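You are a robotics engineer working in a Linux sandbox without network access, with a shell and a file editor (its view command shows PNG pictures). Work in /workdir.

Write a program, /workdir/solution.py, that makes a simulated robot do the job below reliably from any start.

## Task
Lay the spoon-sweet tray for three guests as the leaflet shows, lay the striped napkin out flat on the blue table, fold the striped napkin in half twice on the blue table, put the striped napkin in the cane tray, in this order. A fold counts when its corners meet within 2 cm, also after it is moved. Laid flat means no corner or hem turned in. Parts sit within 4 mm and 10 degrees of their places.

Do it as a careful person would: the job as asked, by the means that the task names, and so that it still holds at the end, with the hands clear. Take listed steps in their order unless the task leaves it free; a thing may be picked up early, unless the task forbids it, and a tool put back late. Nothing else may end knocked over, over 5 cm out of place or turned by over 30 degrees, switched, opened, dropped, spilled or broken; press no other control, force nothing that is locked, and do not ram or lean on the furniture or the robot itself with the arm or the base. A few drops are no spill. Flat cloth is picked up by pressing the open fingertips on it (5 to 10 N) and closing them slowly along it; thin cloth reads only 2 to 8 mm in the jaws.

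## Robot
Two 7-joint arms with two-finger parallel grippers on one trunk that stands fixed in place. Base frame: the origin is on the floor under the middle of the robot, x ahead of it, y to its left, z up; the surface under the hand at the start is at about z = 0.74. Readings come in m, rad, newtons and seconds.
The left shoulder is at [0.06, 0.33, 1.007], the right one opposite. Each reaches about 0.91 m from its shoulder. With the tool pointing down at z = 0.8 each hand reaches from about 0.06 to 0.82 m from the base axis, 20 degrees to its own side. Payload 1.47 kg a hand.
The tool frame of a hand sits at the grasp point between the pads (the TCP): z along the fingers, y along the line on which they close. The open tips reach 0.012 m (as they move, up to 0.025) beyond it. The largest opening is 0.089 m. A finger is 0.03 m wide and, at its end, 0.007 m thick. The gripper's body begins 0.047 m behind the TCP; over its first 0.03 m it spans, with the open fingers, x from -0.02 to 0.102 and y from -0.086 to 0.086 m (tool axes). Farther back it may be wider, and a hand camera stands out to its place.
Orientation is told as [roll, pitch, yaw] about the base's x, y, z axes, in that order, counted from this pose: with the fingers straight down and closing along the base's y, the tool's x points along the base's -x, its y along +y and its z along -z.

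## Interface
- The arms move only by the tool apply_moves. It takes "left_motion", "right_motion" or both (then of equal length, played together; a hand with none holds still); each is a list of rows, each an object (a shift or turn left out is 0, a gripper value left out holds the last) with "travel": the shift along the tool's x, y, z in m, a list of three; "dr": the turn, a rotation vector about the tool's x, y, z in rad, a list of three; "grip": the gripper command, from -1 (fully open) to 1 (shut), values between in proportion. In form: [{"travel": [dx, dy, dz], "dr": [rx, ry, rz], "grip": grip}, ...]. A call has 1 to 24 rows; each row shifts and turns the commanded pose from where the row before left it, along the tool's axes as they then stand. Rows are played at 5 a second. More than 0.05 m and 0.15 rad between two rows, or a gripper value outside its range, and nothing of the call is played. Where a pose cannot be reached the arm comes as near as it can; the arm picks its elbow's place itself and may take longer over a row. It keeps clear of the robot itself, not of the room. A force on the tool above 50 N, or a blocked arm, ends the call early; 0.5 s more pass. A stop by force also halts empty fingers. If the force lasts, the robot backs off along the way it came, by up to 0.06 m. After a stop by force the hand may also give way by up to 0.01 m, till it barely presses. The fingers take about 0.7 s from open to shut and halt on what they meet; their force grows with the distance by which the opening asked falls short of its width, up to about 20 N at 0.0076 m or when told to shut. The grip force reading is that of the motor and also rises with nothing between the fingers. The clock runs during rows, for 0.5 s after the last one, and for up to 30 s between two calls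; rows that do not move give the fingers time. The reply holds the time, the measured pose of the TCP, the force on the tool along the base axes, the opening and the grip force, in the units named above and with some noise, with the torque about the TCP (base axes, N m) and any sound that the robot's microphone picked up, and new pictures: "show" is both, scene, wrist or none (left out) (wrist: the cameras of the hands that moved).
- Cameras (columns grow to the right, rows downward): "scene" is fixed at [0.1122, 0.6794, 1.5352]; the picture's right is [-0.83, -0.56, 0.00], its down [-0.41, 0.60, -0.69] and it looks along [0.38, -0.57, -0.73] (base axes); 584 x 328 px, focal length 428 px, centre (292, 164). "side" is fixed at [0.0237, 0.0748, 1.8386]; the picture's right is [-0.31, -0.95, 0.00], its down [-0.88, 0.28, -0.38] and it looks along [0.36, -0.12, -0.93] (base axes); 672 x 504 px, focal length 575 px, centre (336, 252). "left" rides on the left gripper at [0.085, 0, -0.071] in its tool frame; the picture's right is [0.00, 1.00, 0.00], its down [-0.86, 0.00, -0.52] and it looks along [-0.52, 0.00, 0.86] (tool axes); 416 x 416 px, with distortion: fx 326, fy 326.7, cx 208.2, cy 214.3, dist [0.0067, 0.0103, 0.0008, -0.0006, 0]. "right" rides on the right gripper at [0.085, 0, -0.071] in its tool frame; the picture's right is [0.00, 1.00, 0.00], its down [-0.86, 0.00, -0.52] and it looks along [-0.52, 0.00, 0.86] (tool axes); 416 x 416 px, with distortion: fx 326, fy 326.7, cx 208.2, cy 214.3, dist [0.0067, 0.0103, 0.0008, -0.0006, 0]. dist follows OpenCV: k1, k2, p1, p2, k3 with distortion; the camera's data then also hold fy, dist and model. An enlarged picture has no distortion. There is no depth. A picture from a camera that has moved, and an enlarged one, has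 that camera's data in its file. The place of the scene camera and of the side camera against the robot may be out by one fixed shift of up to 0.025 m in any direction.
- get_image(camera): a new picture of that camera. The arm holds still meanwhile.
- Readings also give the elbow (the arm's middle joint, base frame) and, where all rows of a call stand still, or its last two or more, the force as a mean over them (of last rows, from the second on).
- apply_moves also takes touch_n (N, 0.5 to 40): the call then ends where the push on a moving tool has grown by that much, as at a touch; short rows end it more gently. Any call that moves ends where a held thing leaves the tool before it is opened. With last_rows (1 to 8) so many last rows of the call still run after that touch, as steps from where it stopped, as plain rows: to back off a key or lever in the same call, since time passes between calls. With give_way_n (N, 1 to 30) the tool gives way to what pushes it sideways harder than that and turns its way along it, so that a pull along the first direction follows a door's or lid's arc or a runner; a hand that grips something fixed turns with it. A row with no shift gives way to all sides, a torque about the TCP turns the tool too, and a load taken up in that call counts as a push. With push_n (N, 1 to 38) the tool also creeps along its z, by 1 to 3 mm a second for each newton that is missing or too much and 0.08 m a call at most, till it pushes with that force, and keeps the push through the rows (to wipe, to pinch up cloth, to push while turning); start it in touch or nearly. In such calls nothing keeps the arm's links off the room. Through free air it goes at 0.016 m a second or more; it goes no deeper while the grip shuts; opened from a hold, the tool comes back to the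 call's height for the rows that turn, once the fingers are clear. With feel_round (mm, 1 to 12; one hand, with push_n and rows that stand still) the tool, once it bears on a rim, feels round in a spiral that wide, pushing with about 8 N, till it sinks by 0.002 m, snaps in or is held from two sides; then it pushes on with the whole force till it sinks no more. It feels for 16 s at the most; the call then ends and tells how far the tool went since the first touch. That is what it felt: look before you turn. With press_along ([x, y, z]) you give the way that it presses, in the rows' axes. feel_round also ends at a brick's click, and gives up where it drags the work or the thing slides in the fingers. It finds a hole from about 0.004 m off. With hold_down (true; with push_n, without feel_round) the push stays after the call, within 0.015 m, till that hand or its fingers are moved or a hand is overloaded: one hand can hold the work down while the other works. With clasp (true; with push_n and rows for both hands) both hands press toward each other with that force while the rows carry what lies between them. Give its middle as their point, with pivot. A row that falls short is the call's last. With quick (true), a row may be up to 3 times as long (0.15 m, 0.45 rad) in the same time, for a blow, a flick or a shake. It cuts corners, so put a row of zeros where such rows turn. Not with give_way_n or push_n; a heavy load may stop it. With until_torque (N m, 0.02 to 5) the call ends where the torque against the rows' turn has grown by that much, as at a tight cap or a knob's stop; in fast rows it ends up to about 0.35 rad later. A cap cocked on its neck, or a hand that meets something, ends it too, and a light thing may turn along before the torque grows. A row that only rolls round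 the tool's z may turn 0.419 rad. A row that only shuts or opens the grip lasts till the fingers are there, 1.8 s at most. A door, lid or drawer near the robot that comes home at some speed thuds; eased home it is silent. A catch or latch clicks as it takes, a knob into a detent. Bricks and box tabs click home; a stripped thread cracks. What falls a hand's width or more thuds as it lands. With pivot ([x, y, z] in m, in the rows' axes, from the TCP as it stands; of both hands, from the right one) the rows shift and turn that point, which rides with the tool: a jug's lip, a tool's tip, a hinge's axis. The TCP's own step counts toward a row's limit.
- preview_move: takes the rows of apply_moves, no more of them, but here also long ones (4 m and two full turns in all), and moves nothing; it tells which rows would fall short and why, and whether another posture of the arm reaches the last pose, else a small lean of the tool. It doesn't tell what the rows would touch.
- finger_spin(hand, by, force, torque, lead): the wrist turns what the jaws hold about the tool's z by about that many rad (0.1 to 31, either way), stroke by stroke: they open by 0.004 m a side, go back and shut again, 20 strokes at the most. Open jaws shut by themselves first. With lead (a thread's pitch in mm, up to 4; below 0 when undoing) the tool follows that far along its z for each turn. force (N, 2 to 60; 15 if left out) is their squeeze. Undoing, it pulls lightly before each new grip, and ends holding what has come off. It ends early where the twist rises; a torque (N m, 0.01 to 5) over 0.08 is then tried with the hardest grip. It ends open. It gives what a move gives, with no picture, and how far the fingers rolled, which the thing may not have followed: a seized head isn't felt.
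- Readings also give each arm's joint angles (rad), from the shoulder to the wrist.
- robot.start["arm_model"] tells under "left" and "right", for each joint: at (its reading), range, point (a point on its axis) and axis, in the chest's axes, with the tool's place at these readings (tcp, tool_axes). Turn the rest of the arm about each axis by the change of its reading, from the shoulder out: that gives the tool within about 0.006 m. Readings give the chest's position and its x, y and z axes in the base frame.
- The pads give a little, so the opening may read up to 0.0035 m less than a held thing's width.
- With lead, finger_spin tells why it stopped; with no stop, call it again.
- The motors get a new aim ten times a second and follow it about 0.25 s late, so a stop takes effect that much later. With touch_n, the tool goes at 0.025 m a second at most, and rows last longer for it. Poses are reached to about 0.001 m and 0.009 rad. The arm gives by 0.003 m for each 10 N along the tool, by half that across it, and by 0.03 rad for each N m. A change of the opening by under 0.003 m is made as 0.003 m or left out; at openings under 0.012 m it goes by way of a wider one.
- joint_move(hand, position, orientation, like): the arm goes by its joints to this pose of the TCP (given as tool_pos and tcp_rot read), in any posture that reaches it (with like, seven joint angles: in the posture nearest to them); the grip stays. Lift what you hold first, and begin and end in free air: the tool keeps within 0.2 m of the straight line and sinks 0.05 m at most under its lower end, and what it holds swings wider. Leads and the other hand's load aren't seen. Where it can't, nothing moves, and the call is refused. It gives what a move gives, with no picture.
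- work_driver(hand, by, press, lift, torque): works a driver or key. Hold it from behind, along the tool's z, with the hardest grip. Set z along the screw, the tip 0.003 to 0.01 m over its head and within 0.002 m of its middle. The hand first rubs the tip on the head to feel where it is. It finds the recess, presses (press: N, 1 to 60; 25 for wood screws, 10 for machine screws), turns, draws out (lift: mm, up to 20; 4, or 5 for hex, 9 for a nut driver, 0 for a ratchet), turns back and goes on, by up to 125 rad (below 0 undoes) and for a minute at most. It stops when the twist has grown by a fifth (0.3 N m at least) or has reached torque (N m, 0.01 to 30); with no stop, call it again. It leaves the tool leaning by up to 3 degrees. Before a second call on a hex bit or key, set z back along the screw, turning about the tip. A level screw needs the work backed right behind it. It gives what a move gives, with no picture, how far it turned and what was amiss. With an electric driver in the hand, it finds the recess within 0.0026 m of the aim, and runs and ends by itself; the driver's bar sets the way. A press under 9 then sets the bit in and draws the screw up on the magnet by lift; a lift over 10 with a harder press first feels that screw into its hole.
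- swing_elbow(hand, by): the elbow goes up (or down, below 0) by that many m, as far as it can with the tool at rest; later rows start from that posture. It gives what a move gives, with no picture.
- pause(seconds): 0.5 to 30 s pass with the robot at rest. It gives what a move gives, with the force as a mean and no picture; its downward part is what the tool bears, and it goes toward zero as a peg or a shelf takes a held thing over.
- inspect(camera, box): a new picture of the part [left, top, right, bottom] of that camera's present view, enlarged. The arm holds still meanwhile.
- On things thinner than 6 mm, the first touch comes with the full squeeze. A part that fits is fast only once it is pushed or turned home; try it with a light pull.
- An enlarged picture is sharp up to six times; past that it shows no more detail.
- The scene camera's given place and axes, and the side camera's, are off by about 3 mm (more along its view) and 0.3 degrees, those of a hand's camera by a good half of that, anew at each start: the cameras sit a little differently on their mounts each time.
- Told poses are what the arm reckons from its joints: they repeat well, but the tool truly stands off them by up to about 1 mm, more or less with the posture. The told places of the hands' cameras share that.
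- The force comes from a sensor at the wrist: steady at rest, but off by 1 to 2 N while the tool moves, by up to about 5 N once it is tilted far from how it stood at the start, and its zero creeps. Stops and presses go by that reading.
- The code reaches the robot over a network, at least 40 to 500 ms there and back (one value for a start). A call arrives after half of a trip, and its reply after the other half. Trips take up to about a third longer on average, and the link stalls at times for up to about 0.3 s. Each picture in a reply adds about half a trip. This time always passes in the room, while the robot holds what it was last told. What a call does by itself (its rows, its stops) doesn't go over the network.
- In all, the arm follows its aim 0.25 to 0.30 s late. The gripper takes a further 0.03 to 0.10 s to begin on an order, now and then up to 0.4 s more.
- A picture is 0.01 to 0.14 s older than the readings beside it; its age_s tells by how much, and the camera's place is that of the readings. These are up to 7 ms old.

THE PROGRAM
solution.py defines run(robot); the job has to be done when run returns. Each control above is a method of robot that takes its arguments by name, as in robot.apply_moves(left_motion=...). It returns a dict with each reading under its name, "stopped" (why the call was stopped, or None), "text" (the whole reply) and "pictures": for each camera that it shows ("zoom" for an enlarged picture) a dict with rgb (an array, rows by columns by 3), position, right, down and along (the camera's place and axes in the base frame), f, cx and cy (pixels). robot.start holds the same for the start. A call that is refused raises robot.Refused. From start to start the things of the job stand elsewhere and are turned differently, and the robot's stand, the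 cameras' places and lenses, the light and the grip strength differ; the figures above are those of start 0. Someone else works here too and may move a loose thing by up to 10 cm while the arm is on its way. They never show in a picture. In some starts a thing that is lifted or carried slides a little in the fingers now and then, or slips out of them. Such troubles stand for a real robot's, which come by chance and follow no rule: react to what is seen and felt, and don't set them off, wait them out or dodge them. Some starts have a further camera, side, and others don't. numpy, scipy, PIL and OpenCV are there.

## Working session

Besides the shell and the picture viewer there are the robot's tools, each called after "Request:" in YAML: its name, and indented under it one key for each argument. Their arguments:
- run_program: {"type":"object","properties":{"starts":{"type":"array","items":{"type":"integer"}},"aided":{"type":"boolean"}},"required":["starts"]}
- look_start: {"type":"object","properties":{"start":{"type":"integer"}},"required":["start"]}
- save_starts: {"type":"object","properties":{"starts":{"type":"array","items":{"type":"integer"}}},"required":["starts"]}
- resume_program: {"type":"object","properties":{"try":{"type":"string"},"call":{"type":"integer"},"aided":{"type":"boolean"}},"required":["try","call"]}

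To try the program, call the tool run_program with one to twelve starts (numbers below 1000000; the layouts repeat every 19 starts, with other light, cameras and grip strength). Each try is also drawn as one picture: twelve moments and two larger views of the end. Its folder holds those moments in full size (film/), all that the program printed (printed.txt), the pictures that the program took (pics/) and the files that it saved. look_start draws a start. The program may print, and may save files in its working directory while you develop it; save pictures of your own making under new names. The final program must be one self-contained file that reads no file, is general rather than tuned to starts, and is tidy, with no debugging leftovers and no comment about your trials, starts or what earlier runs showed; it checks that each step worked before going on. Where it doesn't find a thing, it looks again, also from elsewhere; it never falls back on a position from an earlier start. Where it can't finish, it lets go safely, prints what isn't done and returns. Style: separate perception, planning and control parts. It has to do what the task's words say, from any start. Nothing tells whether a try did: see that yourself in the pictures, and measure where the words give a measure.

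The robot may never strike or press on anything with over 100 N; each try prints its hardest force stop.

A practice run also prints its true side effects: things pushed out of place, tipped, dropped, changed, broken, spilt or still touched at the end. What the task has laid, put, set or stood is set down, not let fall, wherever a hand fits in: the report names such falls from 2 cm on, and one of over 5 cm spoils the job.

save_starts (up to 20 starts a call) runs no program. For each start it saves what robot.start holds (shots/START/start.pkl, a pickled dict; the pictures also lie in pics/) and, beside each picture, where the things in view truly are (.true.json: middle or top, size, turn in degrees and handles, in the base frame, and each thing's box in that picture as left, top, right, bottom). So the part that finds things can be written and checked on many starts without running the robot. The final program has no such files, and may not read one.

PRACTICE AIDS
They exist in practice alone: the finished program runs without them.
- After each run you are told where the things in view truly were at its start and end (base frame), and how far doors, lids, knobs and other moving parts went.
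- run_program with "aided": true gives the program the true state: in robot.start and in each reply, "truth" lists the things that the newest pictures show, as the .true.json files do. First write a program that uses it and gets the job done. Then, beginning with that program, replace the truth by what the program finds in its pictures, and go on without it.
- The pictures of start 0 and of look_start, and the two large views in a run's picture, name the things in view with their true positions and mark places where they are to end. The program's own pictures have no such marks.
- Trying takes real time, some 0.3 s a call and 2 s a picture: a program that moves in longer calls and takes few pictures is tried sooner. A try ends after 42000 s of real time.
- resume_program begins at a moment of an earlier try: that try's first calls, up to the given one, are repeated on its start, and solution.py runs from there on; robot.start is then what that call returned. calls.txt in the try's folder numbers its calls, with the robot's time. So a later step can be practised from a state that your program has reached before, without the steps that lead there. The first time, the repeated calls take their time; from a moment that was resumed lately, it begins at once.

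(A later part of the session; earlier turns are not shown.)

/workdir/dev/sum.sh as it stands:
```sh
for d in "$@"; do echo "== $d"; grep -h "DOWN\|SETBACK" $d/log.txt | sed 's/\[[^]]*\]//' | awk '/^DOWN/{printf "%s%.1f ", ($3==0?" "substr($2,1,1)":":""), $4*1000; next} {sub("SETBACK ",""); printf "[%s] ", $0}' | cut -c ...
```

Request:
run_program:
  starts: [184,185,186,187,188,189,190,191,192,193,194,201]
  aided: true

```text
start 184: the program ran to its end; ended at 1345 s after 663 calls; force stops 0; side effects: none; picture: runs/033_start184/film.png
truly, at the start (base frame, m): serving tray middle [0.46, 0.054, 0.761], turned -85.0 degrees; guest glass middle [0.29, 0.212, 0.778], turned -11.0 degrees; sweet dish middle [0.356, 0.381, 0.756], turned 0.0 degrees; sweet fork middle [0.235, -0.066, 0.8], turned -67.0 degrees; guest glass middle [0.612, 0.421, 0.778], turned -18.0 degrees; sweet dish middle [0.515, 0.477, 0.756], turned 86.0 degrees; sweet fork middle [0.244, -0.088, 0.8], turned -67.0 degrees; guest glass middle [0.473, 0.35, 0.778], turned 53.0 degrees; sweet dish middle [0.299, 0.076, 0.756], turned 1.0 degrees; sweet fork middle [0.258, -0.109, 0.8], turned -67.0 degrees; fig sweet jar middle [0.387, 0.279, 0.774], turned -122.0 degrees; striped napkin middle [0.386, -0.23, 0.754], its own corners [[0.285, -0.172, 0.742], [0.305, -0.214, 0.741], [0.479, -0.256, 0.741], [0.47, -0.152, 0.741]], 31% lying open; blue table top [0.555, -0.05, 0.74], turned 90.0 degrees; cane tray top [0.404, -0.491, 0.745], turned 56.0 degrees; fork block middle [0.246, -0.087, 0.757], turned -67.0 degrees; leaflet middle [0.751, 0.151, 0.873], turned -88.0 degrees
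truly, at the end (base frame, m): serving tray middle [0.458, 0.065, 0.761], turned -86.0 degrees; guest glass middle [0.496, 0.042, 0.786], turned -27.0 degrees; sweet dish middle [0.422, 0.103, 0.764], turned -56.0 degrees; sweet fork middle [0.428, -0.014, 0.808], turned -87.0 degrees; guest glass middle [0.487, 0.173, 0.786], turned -84.0 degrees; sweet dish middle [0.418, 0.168, 0.764], turned 20.0 degrees; sweet fork middle [0.431, -0.057, 0.808], turned -86.0 degrees; guest glass middle [0.493, 0.108, 0.786], turned -8.0 degrees; sweet dish middle [0.426, 0.038, 0.764], turned -1.0 degrees; sweet fork middle [0.43, -0.036, 0.808], turned -86.0 degrees; fig sweet jar middle [0.502, -0.031, 0.782], turned -153.0 degrees; striped napkin middle [0.394, -0.296, 0.746], its own corners [[0.568, -0.352, 0.747], [0.438, -0.381, 0.757], [0.265, -0.243, 0.741], [0.417, -0.125, 0.741]], 69% lying open; blue table top [0.555, -0.05, 0.74], turned 90.0 degrees; cane tray top [0.395, -0.491, 0.745], turned 58.0 degrees; cane tray middle [0.395, -0.491, 0.751], turned -122.0 degrees

start 185: the program ran to its end; ended at 1222 s after 594 calls; force stops 0; side effects: none; picture: runs/033_start185/film.png
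truly, at the start (base frame, m): serving tray middle [0.49, 0.22, 0.761], turned -82.0 degrees; guest glass middle [0.333, 0.264, 0.778], turned 159.0 degrees; sweet dish middle [0.371, 0.656, 0.756], turned -76.0 degrees; sweet fork middle [0.226, 0.169, 0.8], turned -67.0 degrees; guest glass middle [0.384, 0.422, 0.778], turned -19.0 degrees; sweet dish middle [0.293, 0.362, 0.756], turned 50.0 degrees; sweet fork middle [0.235, 0.147, 0.8], turned -67.0 degrees; guest glass middle [0.479, 0.513, 0.778], turned -142.0 degrees; sweet dish middle [0.255, 0.276, 0.756], turned -90.0 degrees; sweet fork middle [0.25, 0.127, 0.8], turned -67.0 degrees; fig sweet jar middle [0.352, 0.046, 0.774], turned 79.0 degrees; striped napkin middle [0.408, -0.039, 0.755], its own corners [[0.292, -0.006, 0.747], [0.336, -0.038, 0.741], [0.518, -0.048, 0.741], [0.461, 0.059, 0.741]], 33% lying open; blue table top [0.555, 0.1, 0.74], turned 90.0 degrees; cane tray top [0.318, -0.269, 0.745], turned 84.0 degrees; cane tray middle [0.318, -0.269, 0.751], turned -96.0 degrees; fork block middle [0.238, 0.148, 0.757], turned -67.0 degrees
truly, at the end (base frame, m): serving tray middle [0.49, 0.221, 0.761], turned -82.0 degrees; guest glass middle [0.529, 0.202, 0.786], turned 138.0 degrees; sweet dish middle [0.442, 0.321, 0.764], turned -162.0 degrees; sweet fork middle [0.464, 0.142, 0.808], turned -82.0 degrees; guest glass middle [0.521, 0.266, 0.786], turned -86.0 degrees; sweet dish middle [0.452, 0.257, 0.764], turned -82.0 degrees; sweet fork middle [0.468, 0.091, 0.808], turned -82.0 degrees; guest glass middle [0.511, 0.331, 0.786], turned 140.0 degrees; sweet dish middle [0.46, 0.192, 0.764], turned -102.0 degrees; sweet fork middle [0.468, 0.118, 0.808], turned -82.0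 degrees; fig sweet jar middle [0.54, 0.128, 0.782], turned 101.0 degrees; striped napkin middle [0.487, -0.103, 0.743], its own corners [[0.646, -0.208, 0.741], [0.433, -0.19, 0.767], [0.325, -0.01, 0.742], [0.585, 0.057, 0.745]], 87% lying open; blue table top [0.555, 0.1, 0.74], turned 90.0 degrees; cane tray top [0.321, -0.273, 0.745], turned 84.0 degrees

start 186: the program ran to its end; ended at 1400 s after 562 calls; force stops 0; side effects: none; picture: runs/033_start186/film.png
truly, at the start (base frame, m): serving tray middle [0.658, 0.056, 0.761], turned -92.0 degrees; guest glass middle [0.807, 0.348, 0.778], turned -80.0 degrees; sweet dish middle [0.539, 0.336, 0.756], turned 100.0 degrees; sweet fork middle [0.41, 0.04, 0.8], turned -93.0 degrees; guest glass middle [0.536, 0.435, 0.778], turned 32.0 degrees; sweet dish middle [0.484, 0.045, 0.756], turned 100.0 degrees; sweet fork middle [0.408, 0.016, 0.8], turned -93.0 degrees; guest glass middle [0.484, 0.209, 0.778], turned -150.0 degrees; sweet dish middle [0.387, 0.223, 0.756], turned 50.0 degrees; sweet fork middle [0.413, -0.008, 0.8], turned -93.0 degrees; fig sweet jar middle [0.619, 0.304, 0.774], turned 93.0 degrees; striped napkin middle [0.548, -0.224, 0.755], its own corners [[0.434, -0.187, 0.741], [0.478, -0.226, 0.741], [0.643, -0.228, 0.741], [0.606, -0.13, 0.741]], 31% lying open; blue table top [0.705, -0.05, 0.74], turned 90.0 degrees; cane tray top [0.561, -0.462, 0.745], turned 94.0 degrees; fork block middle [0.411, 0.016, 0.757], turned -93.0 degrees; cane tray middle [0.561, -0.462, 0.751], turned -86.0 degrees
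truly, at the end (base frame, m): serving tray middle [0.658, 0.056, 0.761], turned -92.0 degrees; guest glass middle [0.696, 0.096, 0.786], turned -153.0 degrees; sweet dish middle [0.626, 0.1, 0.764], turned 49.0 degrees; sweet fork middle [0.618, -0.041, 0.808], turned -93.0 degrees; guest glass middle [0.698, 0.161, 0.786], turned -39.0 degrees; sweet dish middle [0.623, 0.034, 0.764], turned 73.0 degrees; sweet fork middle [0.619, -0.017, 0.808], turned -103.0 degrees; sweet dish middle [0.63, 0.163, 0.764], turned 19.0 degrees; sweet fork middle [0.614, -0.065, 0.808], turned 88.0 degrees; fig sweet jar middle [0.691, -0.044, 0.782], turned 96.0 degrees; striped napkin middle [0.588, -0.27, 0.746], its own corners [[0.412, -0.298, 0.748], [0.638, -0.329, 0.746], [0.655, -0.325, 0.741], [0.572, -0.129, 0.746]], 64% lying open; blue table top [0.705, -0.05, 0.74], turned 90.0 degrees; cane tray top [0.559, -0.465, 0.745], turned 94.0 degrees

start 187: the program ran to its end; ended at 1968 s after 808 calls; force stops 0; side effects: none; picture: runs/033_start187/film.png
truly, at the start (base frame, m): serving tray middle [0.589, 0.185, 0.761], turned -93.0 degrees; guest glass middle [0.452, 0.305, 0.778], turned 138.0 degrees; sweet dish middle [0.389, 0.423, 0.756], turned 8.0 degrees; sweet fork middle [0.329, 0.05, 0.8], turned -51.0 degrees; guest glass middle [0.692, 0.42, 0.778], turned 90.0 degrees; sweet dish middle [0.332, 0.333, 0.756], turned -60.0 degrees; sweet fork middle [0.344, 0.031, 0.8], turned -51.0 degrees; guest glass middle [0.484, 0.424, 0.778], turned -129.0 degrees; sweet dish middle [0.37, 0.182, 0.756], turned -125.0 degrees; sweet fork middle [0.364, 0.016, 0.8], turned -51.0 degrees; fig sweet jar middle [0.46, 0.071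, 0.774], turned 23.0 degrees; striped napkin middle [0.529, -0.149, 0.756], its own corners [[0.44, -0.086, 0.741], [0.468, -0.131, 0.741], [0.629, -0.192, 0.741], [0.577, -0.061, 0.741]], 31% lying open; blue table top [0.655, 0.05, 0.74], turned 90.0 degrees; cane tray top [0.509, -0.385, 0.745], turned 120.0 degrees; leaflet middle [0.846, 0.157, 0.873], turned -97.0 degrees; fork block middle [0.346, 0.033, 0.757], turned -51.0 degrees
truly, at the end (base frame, m): serving tray middle [0.589, 0.185, 0.761], turned -93.0 degrees; guest glass middle [0.625, 0.159, 0.786], turned 99.0 degrees; sweet dish middle [0.389, 0.423, 0.756], turned 8.0 degrees; sweet fork middle [0.329, 0.05, 0.8], turned -51.0 degrees; guest glass middle [0.628, 0.225, 0.786], turned 24.0 degrees; sweet dish middle [0.332, 0.333, 0.756], turned -60.0 degrees; sweet fork middle [0.344, 0.031, 0.8], turned -51.0 degrees; guest glass middle [0.63, 0.29, 0.786], turned 164.0 degrees; sweet dish middle [0.562, 0.16, 0.769], turned -147.0 degrees; sweet fork middle [0.364, 0.016, 0.8], turned -51.0 degrees; fig sweet jar middle [0.62, 0.085, 0.782], turned 35.0 degrees; striped napkin middle [0.477, -0.157, 0.743], its own corners [[0.495, -0.02, 0.743], [0.643, -0.244, 0.741], [0.394, -0.328, 0.741], [0.312, -0.069, 0.748]], 85% lying open; blue table top [0.655, 0.05, 0.74], turned 90.0 degrees; cane tray top [0.509, -0.385, 0.745], turned 120.0 degrees

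start 188: the program ran to its end; ended at 1264 s after 564 calls; force stops 0; side effects: none; picture: runs/033_start188/film.png
truly, at the start (base frame, m): serving tray middle [0.507, 0.156, 0.761], turned -95.0 degrees; guest glass middle [0.638, 0.519, 0.778], turned -131.0 degrees; sweet dish middle [0.284, 0.322, 0.756], turned -142.0 degrees; sweet fork middle [0.256, 0.06, 0.8], turned -107.0 degrees; guest glass middle [0.552, 0.442, 0.778], turned 3.0 degrees; sweet dish middle [0.427, 0.437, 0.756], turned -121.0 degrees; guest glass middle [0.383, 0.543, 0.778], turned 5.0 degrees; sweet dish middle [0.269, 0.227, 0.756], turned 175.0 degrees; sweet fork middle [0.247, 0.013, 0.8], turned -107.0 degrees; fig sweet jar middle [0.368, 0.13, 0.774], turned 1.0 degrees; striped napkin middle [0.403, -0.171, 0.755], its own corners [[0.322, -0.084, 0.741], [0.347, -0.138, 0.741], [0.49, -0.233, 0.741], [0.5, -0.122, 0.741]], 31% lying open; blue table top [0.555, 0.0, 0.74], turned 90.0 degrees; cane tray top [0.396, -0.445, 0.745], turned 76.0 degrees; fork block middle [0.251, 0.036, 0.757], turned -107.0 degrees; leaflet middle [0.745, 0.095, 0.873], turned -90.0 degrees; cane tray middle [0.396, -0.445, 0.751], turned -104.0 degrees
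truly, at the end (base frame, m): serving tray middle [0.507, 0.156, 0.761], turned -95.0 degrees; guest glass middle [0.545, 0.192, 0.786], turned 144.0 degrees; sweet dish middle [0.477, 0.199, 0.764], turned -167.0 degrees; sweet fork middle [0.456, 0.075, 0.834], turned 85.0 degrees; guest glass middle [0.539, 0.127, 0.786], turned -61.0 degrees; sweet dish middle [0.482, 0.262, 0.764], turned 169.0 degrees; sweet fork middle [0.459, 0.038, 0.808], turned -95.0 degrees; guest glass middle [0.552, 0.257, 0.786], turned -96.0 degrees; sweet dish middle [0.471, 0.134, 0.764], turned 149.0 degrees; sweet fork middle [0.463, 0.085, 0.808], turned -95.0 degrees; fig sweet jar middle [0.533, 0.052, 0.782], turned 5.0 degrees; striped napkin middle [0.49, -0.216, 0.746], its own corners [[0.398, -0.267, 0.741], [0.624, -0.309, 0.747], [0.518, -0.07, 0.742], [0.469, -0.091, 0.741]], 56% lying open; blue table top [0.555, 0.0, 0.74], turned 90.0 degrees; cane tray top [0.399, -0.445, 0.745], turned 76.0 degrees; cane tray middle [0.399, -0.445, 0.751], turned -104.0 degrees

start 189: the program ran to its end; ended at 1306 s after 592 calls; force stops 0; side effects: none; picture: runs/033_start189/film.png
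truly, at the start (base frame, m): serving tray middle [0.61, 0.044, 0.761], turned -83.0 degrees; guest glass middle [0.68, 0.445, 0.778], turned -64.0 degrees; sweet dish middle [0.379, 0.39, 0.756], turned -71.0 degrees; sweet fork middle [0.32, 0.073, 0.8], turned -84.0 degrees; guest glass middle [0.56, 0.486, 0.778], turned 107.0 degrees; sweet dish middle [0.408, 0.141, 0.756], turned -152.0 degrees; sweet fork middle [0.323, 0.049, 0.8], turned -84.0 degrees; guest glass middle [0.659, 0.363, 0.778], turned 64.0 degrees; sweet dish middle [0.45, 0.236, 0.756], turned -89.0 degrees; sweet fork middle [0.33, 0.026, 0.8], turned -84.0 degrees; fig sweet jar middle [0.553, 0.373, 0.774], turned 169.0 degrees; striped napkin middle [0.572, -0.213, 0.755], its own corners [[0.482, -0.139, 0.743], [0.51, -0.182, 0.741], [0.656, -0.252, 0.741], [0.622, -0.133, 0.741]], 30% lying open; blue table top [0.655, -0.05, 0.74], turned 90.0 degrees; cane tray top [0.582, -0.518, 0.745], turned 118.0 degrees; fork block middle [0.325, 0.049, 0.757], turned -84.0 degrees; leaflet middle [0.862, 0.085, 0.873], turned -91.0 degrees
truly, at the end (base frame, m): serving tray middle [0.61, 0.044, 0.761], turned -83.0 degrees; guest glass middle [0.64, 0.087, 0.786], turned -127.0 degrees; sweet dish middle [0.564, 0.144, 0.764], turned -124.0 degrees; sweet fork middle [0.58, -0.035, 0.808], turned 97.0 degrees; guest glass middle [0.632, 0.151, 0.786], turned 39.0 degrees; sweet dish middle [0.579, 0.015, 0.764], turned -165.0 degrees; sweet fork middle [0.59, -0.082, 0.808], turned 96.0 degrees; guest glass middle [0.649, 0.024, 0.786], turned 26.0 degrees; sweet dish middle [0.571, 0.079, 0.764], turned -108.0 degrees; sweet fork middle [0.586, -0.059, 0.808], turned -83.0 degrees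; fig sweet jar middle [0.656, -0.05, 0.782], turned 76.0 degrees; striped napkin middle [0.416, -0.345, 0.744], its own corners [[0.525, -0.439, 0.741], [0.365, -0.222, 0.741], [0.37, -0.203, 0.745], [0.538, -0.414, 0.755]], 45% lying open; blue table top [0.655, -0.05, 0.74], turned 90.0 degrees; cane tray top [0.578, -0.519, 0.745], turned 118.0 degrees

start 190: the program ran to its end; ended at 1863 s after 842 calls; force stops 0; side effects: none; picture: runs/033_start190/film.png
truly, at the start (base frame, m): serving tray middle [0.536, 0.117, 0.761], turned -98.0 degrees; guest glass middle [0.41, 0.405, 0.778], turned 129.0 degrees; sweet dish middle [0.271, 0.227, 0.756], turned 111.0 degrees; sweet fork middle [0.344, 0.09, 0.8], turned -78.0 degrees; guest glass middle [0.54, 0.428, 0.778], turned 31.0 degrees; sweet dish middle [0.361, 0.3, 0.756], turned -75.0 degrees; sweet fork middle [0.349, 0.066, 0.8], turned -78.0 degrees; guest glass middle [0.496, 0.326, 0.778], turned 56.0 degrees; sweet dish middle [0.449, -0.097, 0.756], turned -111.0 degrees; sweet fork middle [0.359, 0.044, 0.8], turned -78.0 degrees; fig sweet jar middle [0.374, 0.199, 0.774], turned 131.0 degrees; striped napkin middle [0.468, -0.205, 0.755], its own corners [[0.357, -0.154, 0.741], [0.399, -0.19, 0.741], [0.548, -0.212, 0.741], [0.526, -0.111, 0.742]], 32% lying open; blue table top [0.605, -0.05, 0.74], turned 90.0 degrees; cane tray top [0.466, -0.45, 0.745], turned 128.0 degrees; fork block middle [0.352, 0.067, 0.757], turned -78.0 degrees; cane tray middle [0.466, -0.45, 0.751], turned -52.0 degrees
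truly, at the end (base frame, m): serving tray middle [0.536, 0.117, 0.761], turned -98.0 degrees; guest glass middle [0.587, 0.217, 0.786], turned 51.0 degrees; sweet dish middle [0.518, 0.226, 0.764], turned -3.0 degrees; sweet fork middle [0.491, 0.048, 0.808], turned 81.0 degrees; guest glass middle [0.577, 0.153, 0.786], turned -46.0 degrees; sweet dish middle [0.508, 0.162, 0.765], turned -132.0 degrees; sweet fork middle [0.485, 0.0, 0.808], turned -98.0 degrees; guest glass middle [0.57, 0.088, 0.786], turned 4.0 degrees; sweet dish middle [0.501, 0.098, 0.764], turned -120.0 degrees; sweet fork middle [0.487, 0.024, 0.808], turned -98.0 degrees; fig sweet jar middle [0.56, 0.014, 0.782], turned 119.0 degrees; striped napkin middle [0.405, -0.209, 0.746], its own corners [[0.346, -0.15, 0.741], [0.414, -0.126, 0.743], [0.402, -0.118, 0.741], [0.334, -0.14, 0.741]], 28% lying open; blue table top [0.605, -0.05, 0.74], turned 90.0 degrees; cane tray top [0.465, -0.449, 0.745], turned 128.0 degrees; cane tray middle [0.465, -0.449, 0.751], turned -52.0 degrees

start 191: the program ran to its end; ended at 1153 s after 593 calls; force stops 0; side effects: none; picture: runs/033_start191/film.png
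truly, at the start (base frame, m): serving tray middle [0.639, 0.168, 0.761], turned -98.0 degrees; guest glass middle [0.553, 0.379, 0.778], turned 1.0 degrees; sweet dish middle [0.465, 0.143, 0.756], turned -66.0 degrees; sweet fork middle [0.371, 0.148, 0.8], turned -94.0 degrees; guest glass middle [0.655, 0.409, 0.778], turned 173.0 degrees; sweet dish middle [0.732, 0.514, 0.756], turned -83.0 degrees; sweet fork middle [0.369, 0.124, 0.8], turned -94.0 degrees; guest glass middle [0.408, 0.442, 0.778], turned 123.0 degrees; sweet dish middle [0.44, 0.342, 0.756], turned 71.0 degrees; sweet fork middle [0.373, 0.099, 0.8], turned -94.0 degrees; fig sweet jar middle [0.42, -0.049, 0.774], turned -66.0 degrees; striped napkin middle [0.553, -0.135, 0.755], its own corners [[0.462, -0.07, 0.741], [0.481, -0.1, 0.741], [0.651, -0.175, 0.741], [0.624, -0.059, 0.741]], 31% lying open; blue table top [0.705, 0.05, 0.74], turned 90.0 degrees; cane tray top [0.606, -0.383, 0.745], turned 85.0 degrees; fork block middle [0.372, 0.123, 0.757], turned -94.0 degrees; cane tray middle [0.606, -0.383, 0.751], turned -95.0 degrees
truly, at the end (base frame, m): serving tray middle [0.6, 0.115, 0.761], turned -98.0 degrees; guest glass middle [0.631, 0.085, 0.786], turned -55.0 degrees; sweet dish middle [0.561, 0.094, 0.764], turned -99.0 degrees; sweet fork middle [0.547, 0.022, 0.808], turned 82.0 degrees; guest glass middle [0.64, 0.149, 0.786], turned 100.0 degrees; sweet dish middle [0.58, 0.222, 0.764], turned -156.0 degrees; sweet fork middle [0.546, -0.002, 0.808], turned -98.0 degrees; guest glass middle [0.649, 0.213, 0.786], turned 36.0 degrees; sweet dish middle [0.571, 0.158, 0.764], turned 13.0 degrees; sweet fork middle [0.552, 0.046, 0.808], turned -98.0 degrees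; fig sweet jar middle [0.62, 0.01, 0.782], turned -49.0 degrees; striped napkin middle [0.512, -0.206, 0.753], its own corners [[0.51, -0.272, 0.748], [0.431, -0.195, 0.749], [0.453, -0.242, 0.749], [0.521, -0.279, 0.751]], 24% lying open; blue table top [0.705, 0.05, 0.74], turned 90.0 degrees; cane tray top [0.605, -0.383, 0.745], turned 84.0 degrees

start 192: the program ran to its end; ended at 1858 s after 740 calls; force stops 0; side effects: none; picture: runs/033_start192/film.png
truly, at the start (base frame, m): serving tray middle [0.552, 0.145, 0.761], turned -79.0 degrees; guest glass middle [0.343, 0.307, 0.778], turned -174.0 degrees; sweet dish middle [0.424, 0.538, 0.756], turned 131.0 degrees; sweet fork middle [0.377, 0.152, 0.8], turned -87.0 degrees; guest glass middle [0.507, 0.425, 0.778], turned -89.0 degrees; sweet dish middle [0.394, -0.043, 0.756], turned 73.0 degrees; sweet fork middle [0.378, 0.128, 0.8], turned -87.0 degrees; guest glass middle [0.56, 0.351, 0.778], turned -61.0 degrees; sweet dish middle [0.36, 0.407, 0.756], turned 65.0 degrees; sweet fork middle [0.385, 0.105, 0.8], turned -87.0 degrees; fig sweet jar middle [0.669, 0.389, 0.774], turned -111.0 degrees; striped napkin middle [0.59, -0.135, 0.754], its own corners [[0.525, -0.038, 0.741], [0.532, -0.092, 0.741], [0.675, -0.209, 0.741], [0.687, -0.086, 0.742]], 31% lying open; blue table top [0.655, 0.05, 0.74], turned 90.0 degrees; cane tray top [0.504, -0.424, 0.745], turned 107.0 degrees; fork block middle [0.381, 0.129, 0.757], turned -87.0 degrees
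truly, at the end (base frame, m): serving tray middle [0.552, 0.146, 0.761], turned -79.0 degrees; guest glass middle [0.58, 0.193, 0.786], turned 142.0 degrees; sweet dish middle [0.5, 0.245, 0.764], turned 63.0 degrees; sweet fork middle [0.531, 0.067, 0.808], turned 101.0 degrees; guest glass middle [0.568, 0.256, 0.786], turned -148.0 degrees; sweet dish middle [0.525, 0.116, 0.764], turned 85.0 degrees; sweet fork middle [0.542, 0.023, 0.808], turned -79.0 degrees; guest glass middle [0.591, 0.129, 0.786], turned -100.0 degrees; sweet dish middle [0.512, 0.181, 0.764], turned -3.0 degrees; sweet fork middle [0.532, 0.042, 0.808], turned -80.0 degrees; fig sweet jar middle [0.606, 0.056, 0.782], turned -141.0 degrees; striped napkin middle [0.447, -0.109, 0.744], its own corners [[0.578, -0.034, 0.743], [0.577, -0.043, 0.749], [0.312, -0.104, 0.742], [0.308, -0.045, 0.741]], 51% lying open; cane tray top [0.504, -0.424, 0.745], turned 107.0 degrees

start 193: the program ran to its end; ended at 1362 s after 535 calls; force stops 0; side effects: none; picture: runs/033_start193/film.png
truly, at the start (base frame, m): serving tray middle [0.547, 0.307, 0.761], turned 179.0 degrees; guest glass middle [0.61, 0.614, 0.778], turned 96.0 degrees; sweet dish middle [0.35, 0.435, 0.756], turned -75.0 degrees; sweet fork middle [0.354, 0.165, 0.8], turned -88.0 degrees; guest glass middle [0.473, 0.483, 0.778], turned -132.0 degrees; sweet dish middle [0.442, 0.066, 0.756], turned 164.0 degrees; sweet fork middle [0.355, 0.141, 0.8], turned -88.0 degrees; guest glass middle [0.467, 0.592, 0.778], turned 16.0 degrees; sweet dish middle [0.344, 0.267, 0.756], turned 86.0 degrees; sweet fork middle [0.362, 0.117, 0.8], turned -88.0 degrees; fig sweet jar middle [0.541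, 0.13, 0.774], turned 20.0 degrees; striped napkin middle [0.555, -0.143, 0.757], its own corners [[0.453, -0.093, 0.741], [0.492, -0.126, 0.74], [0.652, -0.17, 0.741], [0.611, -0.056, 0.744]], 31% lying open; blue table top [0.655, 0.05, 0.74], turned 90.0 degrees; cane tray top [0.518, -0.403, 0.745], turned 58.0 degrees; fork block middle [0.358, 0.141, 0.757], turned -88.0 degrees
truly, at the end (base frame, m): serving tray middle [0.547, 0.307, 0.761], turned 179.0 degrees; guest glass middle [0.652, 0.269, 0.786], turned 65.0 degrees; sweet dish middle [0.587, 0.34, 0.764], turned -64.0 degrees; sweet fork middle [0.425, 0.344, 0.808], turned 179.0 degrees; guest glass middle [0.521, 0.271, 0.786], turned -155.0 degrees; sweet dish middle [0.652, 0.338, 0.764], turned -123.0 degrees; sweet fork middle [0.464, 0.352, 0.834], turned -2.0 degrees; guest glass middle [0.586, 0.269, 0.786], turned -29.0 degrees; sweet dish middle [0.522, 0.34, 0.764], turned 141.0 degrees; sweet fork middle [0.446, 0.341, 0.808], turned -1.0 degrees; fig sweet jar middle [0.446, 0.272, 0.782], turned 39.0 degrees; striped napkin middle [0.52, -0.065, 0.743], its own corners [[0.407, 0.061, 0.741], [0.442, -0.206, 0.741], [0.528, -0.211, 0.741], [0.478, 0.049, 0.743]], 61% lying open; blue table top [0.655, 0.05, 0.74], turned 90.0 degrees; cane tray top [0.519, -0.404, 0.745], turned 58.0 degrees

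start 194: the program ran to its end; ended at 1360 s after 632 calls; force stops 0; side effects: none; picture: runs/033_start194/film.png
truly, at the start (base frame, m): serving tray middle [0.659, 0.161, 0.761], turned -85.0 degrees; guest glass middle [0.589, 0.51, 0.778], turned -46.0 degrees; sweet dish middle [0.456, 0.215, 0.756], turned 45.0 degrees; sweet fork middle [0.368, 0.094, 0.8], turned -90.0 degrees; guest glass middle [0.738, 0.478, 0.778], turned 169.0 degrees; sweet dish middle [0.434, -0.114, 0.756], turned -166.0 degrees; sweet fork middle [0.368, 0.07, 0.8], turned -90.0 degrees; guest glass middle [0.579, 0.387, 0.778], turned 10.0 degrees; sweet dish middle [0.524, 0.105, 0.756], turned -177.0 degrees; sweet fork middle [0.374, 0.046, 0.8], turned -90.0 degrees; fig sweet jar middle [0.443, 0.466, 0.774], turned 85.0 degrees; striped napkin middle [0.571, -0.184, 0.756], its own corners [[0.468, -0.134, 0.742], [0.498, -0.182, 0.741], [0.658, -0.188, 0.741], [0.639, -0.1, 0.741]], 30% lying open; blue table top [0.705, 0.0, 0.74], turned 90.0 degrees; cane tray top [0.579, -0.453, 0.745], turned 126.0 degrees; fork block middle [0.371, 0.07, 0.757], turned -90.0 degrees
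truly, at the end (base frame, m): serving tray middle [0.683, 0.081, 0.761], turned -84.0 degrees; guest glass middle [0.709, 0.19, 0.786], turned -124.0 degrees; sweet dish middle [0.646, 0.118, 0.764], turned 15.0 degrees; sweet fork middle [0.657, -0.021, 0.808], turned -94.0 degrees; guest glass middle [0.715, 0.125, 0.786], turned 94.0 degrees; sweet dish middle [0.639, 0.182, 0.764], turned -161.0 degrees; sweet fork middle [0.655, 0.002, 0.808], turned 95.0 degrees; guest glass middle [0.721, 0.06, 0.786], turned -3.0 degrees; sweet dish middle [0.652, 0.053, 0.764], turned 164.0 degrees; sweet fork middle [0.659, -0.044, 0.808], turned 95.0 degrees; fig sweet jar middle [0.729, -0.016, 0.782], turned 101.0 degrees; striped napkin middle [0.47, -0.259, 0.747], its own corners [[0.371, -0.236, 0.741], [0.525, -0.358, 0.76], [0.527, -0.362, 0.759], [0.486, -0.184, 0.751]], 35% lying open; blue table top [0.705, 0.0, 0.74], turned 90.0 degrees; cane tray top [0.581, -0.451, 0.745], turned 126.0 degrees

start 201: the program ran to its end; ended at 1535 s after 641 calls; force stops 0; side effects: none; picture: runs/033_start201/film.png
truly, at the start (base frame, m): serving tray middle [0.482, 0.072, 0.761], turned 94.0 degrees; guest glass middle [0.336, 0.218, 0.778], turned 171.0 degrees; sweet dish middle [0.223, 0.32, 0.756], turned 101.0 degrees; sweet fork middle [0.287, -0.017, 0.8], turned -121.0 degrees; guest glass middle [0.441, 0.291, 0.778], turned -178.0 degrees; sweet dish middle [0.2, 0.152, 0.756], turned 153.0 degrees; sweet fork middle [0.275, -0.037, 0.8], turned -121.0 degrees; guest glass middle [0.612, 0.31, 0.778], turned 138.0 degrees; sweet dish middle [0.249, -0.154, 0.756], turned 73.0 degrees; sweet fork middle [0.267, -0.061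, 0.8], turned -121.0 degrees; fig sweet jar middle [0.335, 0.07, 0.774], turned -103.0 degrees; striped napkin middle [0.431, -0.24, 0.755], its own corners [[0.339, -0.176, 0.741], [0.362, -0.22, 0.741], [0.525, -0.277, 0.741], [0.466, -0.127, 0.741]], 35% lying open; blue table top [0.555, -0.1, 0.74], turned 90.0 degrees; cane tray top [0.342, -0.549, 0.745], turned 101.0 degrees; fork block middle [0.277, -0.039, 0.757], turned -121.0 degrees; leaflet middle [0.734, 0.01, 0.873], turned -100.0 degrees
truly, at the end (base frame, m): serving tray middle [0.482, 0.072, 0.761], turned 94.0 degrees; guest glass middle [0.445, 0.095, 0.786], turned 149.0 degrees; sweet dish middle [0.524, -0.03, 0.764], turned 169.0 degrees; sweet fork middle [0.511, 0.173, 0.808], turned 104.0 degrees; guest glass middle [0.448, 0.03, 0.786], turned 130.0 degrees; sweet dish middle [0.515, 0.099, 0.764], turned 130.0 degrees; sweet fork middle [0.512, 0.15, 0.808], turned -86.0 degrees; guest glass middle [0.452, -0.035, 0.786], turned 82.0 degrees; sweet dish middle [0.519, 0.035, 0.764], turned 96.0 degrees; sweet fork middle [0.51, 0.198, 0.808], turned -97.0 degrees; fig sweet jar middle [0.44, 0.171, 0.782], turned -79.0 degrees; striped napkin middle [0.433, -0.333, 0.749], its own corners [[0.481, -0.146, 0.741], [0.468, -0.355, 0.744], [0.309, -0.447, 0.741], [0.519, -0.333, 0.741]], 39% lying open; blue table top [0.555, -0.1, 0.74], turned 90.0 degrees; cane tray top [0.344, -0.548, 0.745], turned 101.0 degrees; cane tray middle [0.344, -0.548, 0.751], turned -79.0 degrees
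```

```bash
cd /workdir/dev; python3 cl.py '033*'; cd ../runs; bash ../dev/sum.sh 033* | cut -c1-330 | grep -v '^$' | paste - - | sed 's/== 033_start//'
```

```text
184 | #466 35 tug 2.0 | #477 35 tug L2.4 | #489 28 A2.7/2.0 | #509 48 4.4/3.7 | #531 50 L8.5/8.8 | #550 75 tug 0.0 xmissit | #567 75 L2.7/10.5 | #588 94d7 xwasmove | #596 94d7 xwasmove | #604 94d7 xwasmove | #612 94d7 xwasmove | #620 94d6 xwasmove | #628 94d6 xwasmove | #636 94d7 xwasmove | #644 93d6 xwasmove !the napkin is not laid flat and folded

185 | #319 36 tug 2.5 | #331 41 L1.9/4.7 | #352 46 A1.9/2.5 | #369 81 8.4/1.9 | #387 95d13 WIPE3 | #395 93d12 0.0/1.9 xmissit | #413 92d10 1.9/1.9 | #430 102d7 FOLD(35/8/0) 1.5/1.9 | #460 53e28[142,285]d5 FOLD(20/8/0) 2.8/4.3 | #491 30E84[145,167]d9 HI L1.5 | #503 34 A4.0/2.5 | #523 55 1.9/1.9 | #541 99d12 WIPE3 | #549 98d8 8.7/1.9 | #566 102d6 1.9/1.9 !the napkin is not laid flat and folded

186 | #288 33 tug 2.4 | #302 45 4.0/3.5 | #324 71 1.9/4.0 | #346 74 L1.9/8.0 | #365 101d6 1.9/2.4 | #387 103d5 FOLD(20/8/20) 2.4/2.4 | #416 54 FOLD(20/8/0) 4.5/3.5 | #446 24 HI L2.4 | #458 27 HI A1.9 | #470 50 tug 10.4 | #482 48 tug L2.4 | #496 43 HI A1.9 | #508 57 tug 1.9 | #519 46 tug L1.9 | #530 46 A1.9/3.2 !the napkin is not laid flat and folded

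187 !a dish is not in its pocket: it is not to | #504 34 tug 3.2 | #518 45 1.9/3.5 | #540 68 1.9/1.6 | #563 101d5 FOLD(35/20/20) 1.9/2.6 | #592 53e11[142,283]d6 FOLD(35/8/20) 3.5/3.2 | #621 28E25[144,144]d5 STOW 3.8 DONE F10.2 | #652 40 L4.8/1.9 | #672 51 1.9/1.9 | #691 100d10 WIPE3 | #699 100d5 FOLD(35/8/0) 1.9/1.9 | #725 55e37[155,284]d5 L4.5/3.8 | #746 59 A1.9/1.9 | #764 95d11 WIPE3 | #772 98d9 WIPE5 | #780 98d8 1.9/1.9 !the napkin is not laid flat and folded

188 | #309 34 tug 2.4 | #320 34 tug L2.4 | #333 32 HI A1.9 | #345 45 10.8/2.4 t:short | #366 73 1.9/1.9 | #383 102d9 WIPE5 | #391 102d7 FOLD(35/8/20) 1.9/1.9 | #417 53 FOLD(35/8/0) 2.4/2.9 xmissit | #433 53 L11.3/2.4 xofreac | #450 94d11 1.9/1.9 | #467 102d17 WIPE3 | #475 104d6 FOLD(20/8/20) 1.9/6.7 | #502 54e20[144,287]d7 FOLD(20/20/0) 2.4/8.9 xmissit | #517 52e20[143,278]d16 L2.9/1.9 | #534 53 A4.1/2.4 !the napkin is not laid flat and folded

189 | #304 34 tug 2.4 | #315 50 2.0/3.2 | #336 84 2.0/2.0 | #360 99d11 WIPE5 | #368 102d9 WIPE5 | #376 105d8 FOLD(35/8/20) 2.0/2.4 | #403 47e28[141,290]d12 L4.8/4.0 | #423 42e23[118,290]d7 A2.8/3.2 | #442 49e38[141,288]d11 4.8/2.4 | #462 46e43[146,287]d7 L2.0/10.0 | #482 72 2.0/2.0 | #499 105d3 FOLD(20/8/20) 2.0/2.4 | #526 56e31[144,291]d7 FOLD(35/20/0) 2.0/2.0 xmissit | #542 54e32[144,288]d17 L3.2/4.0 | #562 47 A2.8/2.4 !the napkin is not laid flat and folded

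190 | #580 35 tug 2.4 | #591 43 2.1/2.1 | #610 63 2.1/2.1 | #629 97d7 2.1/1.5 | #646 91d5 2.1/2.1 | #663 104d3 FOLD(35/20/20) 2.1/2.1 | #689 53e20[141,285]d7 FOLD(20/20/0) 6.9/2.4 xmissit | #703 51e28[141,273]d9 FOLD(35/8/20) 2.4/2.7 xmissit | #717 51e21[141,274]d6 FOLD(20/8/0) 2.4/2.4 xmissit | #732 51e21[141,276]d7 FOLD(20/20/0) 2.4/2.7 xmissit | #746 51e21[142,273]d6 FOLD(35/20/20) 2.4/2.7 xmissit | #761 51e21[141,274]d7 FOLD(20/20/0) 2.4/3.3 xmissit | #775 51e21[141,275]d7 FOLD(35/8/0) 2.4/2.7 xmissit | #789 51e21[140,278]d6 FOLD(35/20/0) 2.4/2.7 xmissit | #803 50e21[140,273]d7 FOLD(20/20/0) 3.9/2.7 !the napkin is not in the cane tray

191 | #303 33 tug 2.9 | #314 35 L10.1/4.3 | #335 39 A1.7/2.4 | #352 74 1.9/8.9 | #369 89d21 1.7/1.9 | #389 101d11 WIPE3 | #397 102d9 FLIP 1.9/1.9 | #413 66 1.9/3.1 | #431 67 L1.9/1.9 | #449 76 1.9/1.9 | #466 101d8 2.4/1.9 | #486 102d10 WIPE3 | #495 103d5 FOLD(35/20/0) 1.9/1.9 | #522 54e33[143,287]d9 FOLD(20/20/20) 7.2/2.9 | #551 28E47[146,154]d14 STOW 8.4 DONE F10.1 !the napkin is not laid flat and folded

192 | #434 34 tug 2.4 | #445 35 tug L3.5 | #456 33 A10.5/3.2 | #479 67 2.4/8.4 | #499 88d7 2.4/2.4 | #519 103d7 FOLD(20/8/20) 2.4/2.4 | #549 54e25[144,287]d4 L2.4/2.4 xofreac | #569 50 A8.8/8.8 | #586 57 2.4/2.8 | #606 96d5 2.4/2.8 | #626 101d7 2.4/2.4 | #646 101d5 2.1/2.4 | #667 104d3 FOLD(20/8/0) 2.1/2.4 | #696 54 FOLD(20/20/20) 2.4/2.4 xmissit | #713 53 FOLD(35/8/20) 2.4/2.8 xmissit !the napkin is not folded twice

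193 | #256 33 tug 2.3 | #267 46 2.0/3.5 | #286 77 3.1/1.6 | #308 100d10 WIPE3 | #316 102d5 FOLD(35/8/20) 2.3/2.3 | #345 54e18[143,286]d12 FOLD(20/20/20) 3.5/2.0 xmissit | #362 53e36[142,283]d12 FOLD(35/8/20) 2.0/1.6 xmissit | #376 54e28[141,286]d10 FOLD(20/8/20) 2.0/3.5 xmissit | #391 51e29[146,276]d24 L2.3/10.1 | #412 65 0.8/2.0 | #430 104d8 FOLD(20/8/0) 2.0/2.0 | #456 54e15[144,287]d5 FOLD(35/20/20) 2.0/8.6 xmissit | #473 53e32[144,281]d8 FOLD(35/8/0) 1.6/4.7 xmissit | #490 51e24[145,276]d9 FOLD(20/8/0) 1.6/2.7 xmissit | #504 50e23[145,274]d14 L9.4/2.3 !the napkin is not laid flat and folded

194 | #386 31 tug 2.0 | #397 33 tug L1.7 | #408 32 A2.5/8.7 | #429 37 HI 2.5 | #443 41 HI I2.0 | #456 47 2.5/8.4 | #476 79 2.5/7.3 | #498 99d15 WIPE5 | #506 102d11 WIPE5 | #514 103d9 WIPE3 | #522 102d7 FOLD(35/20/20) 2.0/2.5 | #551 54e31[142,286]d3 FOLD(35/20/0) 3.6/8.1 | #578 27 HI L2.5 | #591 23 HI A1.7 | #603 39 3.9/2.0 !the napkin is not laid flat and folded

201 | #366 37 tug 2.9 | #380 45 2.4/4.0 | #401 82 1.9/9.2 | #420 86d4 2.4/2.9 | #440 85 1.9/4.0 | #462 87d5 2.4/4.3 | #482 77 L1.9/1.9 | #499 83 A1.9/1.9 | #516 80 HI 2.4 | #531 38 I4.0/1.6 | #553 32 F2.4/1.9 | #571 28 L4.3/3.6 | #593 31 HI A2.4 | #605 31 HI 2.9 | #617 38 tug 4.8 !the napkin is not laid flat and folded

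184	 j:12.1 13.8 7.9  g:8.0  g:8.1  g:7.9  d:8.0  d:7.9  d:8.0  f:42.0 41.7 42.2 41.8 42.2 41.9 41.9 42.0 41.9 42.2 41.7 42.2 42.1 41.8 41.9 42.2 41.7 42.1 42.0 [it does not go in]  f:42.2 42.0 42.0 42.3 41.9 42.0 42.0 42.1 15.7  f:14.9  f:16.1 [the jaws missed it] [it was moved] [it was moved] [it was moved] [it was moved] [it was 
185	 j:13.5 14.5 12.7 8.2  g:7.7  g:15.4 7.8  g:15.7 8.2  d:8.0  d:8.1  d:15.7 8.1  f:41.8 41.8 42.1 16.0  f:16.1  f:16.2 [the jaws missed it] 
186	 j:7.9  g:15.9 16.0 15.8 15.8 8.0  g:7.7  g:8.0  d:8.0  d:8.2  d:8.2  f:15.8  f:15.8  f:41.3 41.9 42.1 15.8 
187	 j:13.0 14.2 8.1  g:7.9  g:16.0 16.0 16.1 8.1  g:7.9  d:23.8 24.8 23.2 23.2 23.5 20.7 [it does not sit in it] [it is not where it was] [it is not to be seen] [it is not to be seen] [it is not to be seen] [it is not to be seen] 
188	 j:8.1  g:15.9 15.9 15.5 8.2  g:8.3  g:16.1 15.9 15.8 7.7  d:8.1  d:8.1  d:8.1  f:16.0  f:47.5 42.0 36.9  f:16.0 [the jaws missed it] [it lies out of reach] [the jaws missed it] 
189	 j:8.3  g:8.0  g:7.8  g:8.2  d:8.2 [the jaws missed it]  d:8.1  d:8.3  f:42.1 42.2 41.8 15.9  f:16.2  f:41.6 41.9 15.8 [the jaws missed it] 
190	 j:8.1  g:16.0 8.1  g:15.9 16.0 15.7 15.5 16.1 15.9 15.8 15.7 15.6 15.6 15.7 16.1 15.9 15.2 15.4 15.5 15.7 15.1 15.5 [it does not go in]  g:16.1 16.2 16.0 15.9 16.1 15.9 16.0 15.8 15.8 15.6 15.8 16.1 15.4 16.1 8.2  g:15.8 15.4 15.8 16.0 15.7 15.6 16.0 15.5 15.4 8.1  d:8.1  d:10.5  d:15.8 7.9  f:42.2 41.9 41.9 15.9  f:15.9  f:16.
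191	 j:8.0  g:8.2  g:16.1 16.1 7.9  g:8.1  d:8.0  d:8.1  d:8.3  f:16.0  f:41.7 42.1 41.9 16.0  f:16.1 
192	 j:7.9  g:7.8  g:8.0  g:15.8 8.1  d:8.4  d:15.4 14.8 14.8 14.7 14.0 15.0 14.5 14.1 14.3 13.3 14.3 14.1 14.5 13.6 14.4 14.6 15.0 12.7 14.6 [it does not go in]  d:8.3  d:15.7 8.3  f:41.8 16.0  f:15.9  f:41.9 16.1 [it lies out of reach] [the jaws missed it] [the jaws missed it] 
193	 j:8.3  g:8.0  g:7.9  g:8.1  d:7.7  d:8.1  d:8.0  f:16.3  f:16.0  f:48.1 35.7 [the jaws missed it] [the jaws missed it] [the jaws missed it] [the jaws missed it] [the jaws missed it] [the jaws missed it] 
194	 j:7.9  g:4.4  g:8.0  g:15.2 15.4 15.3 15.5 15.6 15.2 15.7 8.2  d:8.1  d:7.9  d:7.9  f:42.0 42.2 41.9 15.9  f:41.1 41.7 41.9 41.9 42.1 42.1 41.7 42.1 15.0  f:41.9 42.1 41.8 16.1 
201	 j:8.1  g:7.7  g:7.9  g:7.9  d:8.1  d:7.7  d:8.4  f:41.5 41.0 42.0 15.9  f:41.5 42.1 41.8 42.3 41.7 41.9 42.2 41.8 42.0 42.1 41.9 41.6 42.6 15.8  f:42.3 41.7 42.0 16.0 
```

```bash
cd /workdir/dev; cat t10.py; python3 t10.py 6 250 '033_start185:460,491' '033_start187:592,621,725' '033_start188:502' '033_start189:403,526' '033_start190:689' '033_start191:522,551' '033_start192:549' '033_start193:345,456' '033_start194:551,578' '033_start186:416,446'
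```

```text
# top views of given pictures: t10.py cols size run:n,n ...
import sys; sys.path.insert(0,'/workdir/dev')
from t5 import *
cols,size=int(sys.argv[1]),int(sys.argv[2]); T=[]
for a in sys.argv[3:]:
    pat,ns=a.split(':'); d=glob.glob(f'/workdir/runs/{pat}')[0]
    for n in ns.split(','):
        v=load(f'{d}/c{int(n):03d}.pkl'); t=[t for t in v.truth if t['name']=='striped napkin'][0]; C=np.array(t['own_corners'])
        W=0.18 if t["lies_open"]>0.36 else 0.115; g=Grid.around(t["centre"][:2],W,2*W/size)
        o=cv2.remap(v.picture['rgb'],v.project(lifted(g.xy,0.001)).astype(np.float32),None,cv2.INTER_CUBIC)[size-1::-1,size-1::-1].copy()
        for i,p in enumerate(C):
            q=size-1-(p[:2]-g.low)/g.cell; q=(int(round(q[1])),int(round(q[0]))); cv2.circle(o,q,2,(0,255,0),1); cv2.putText(o,'%d:%d'%(i,round((p[2]-.74)*1000)),(q[0]+4-34*(i>1),q[1]-3+15*(i%2)),0,0.36,(0,0,255),1)
        cv2.putText(o,'%s#%s T%.2f'%(d[-3:],n,t['lies_open']),(3,13),0,0.4,(255,255,255),1); T.append(o)
montage(T,cols)
```

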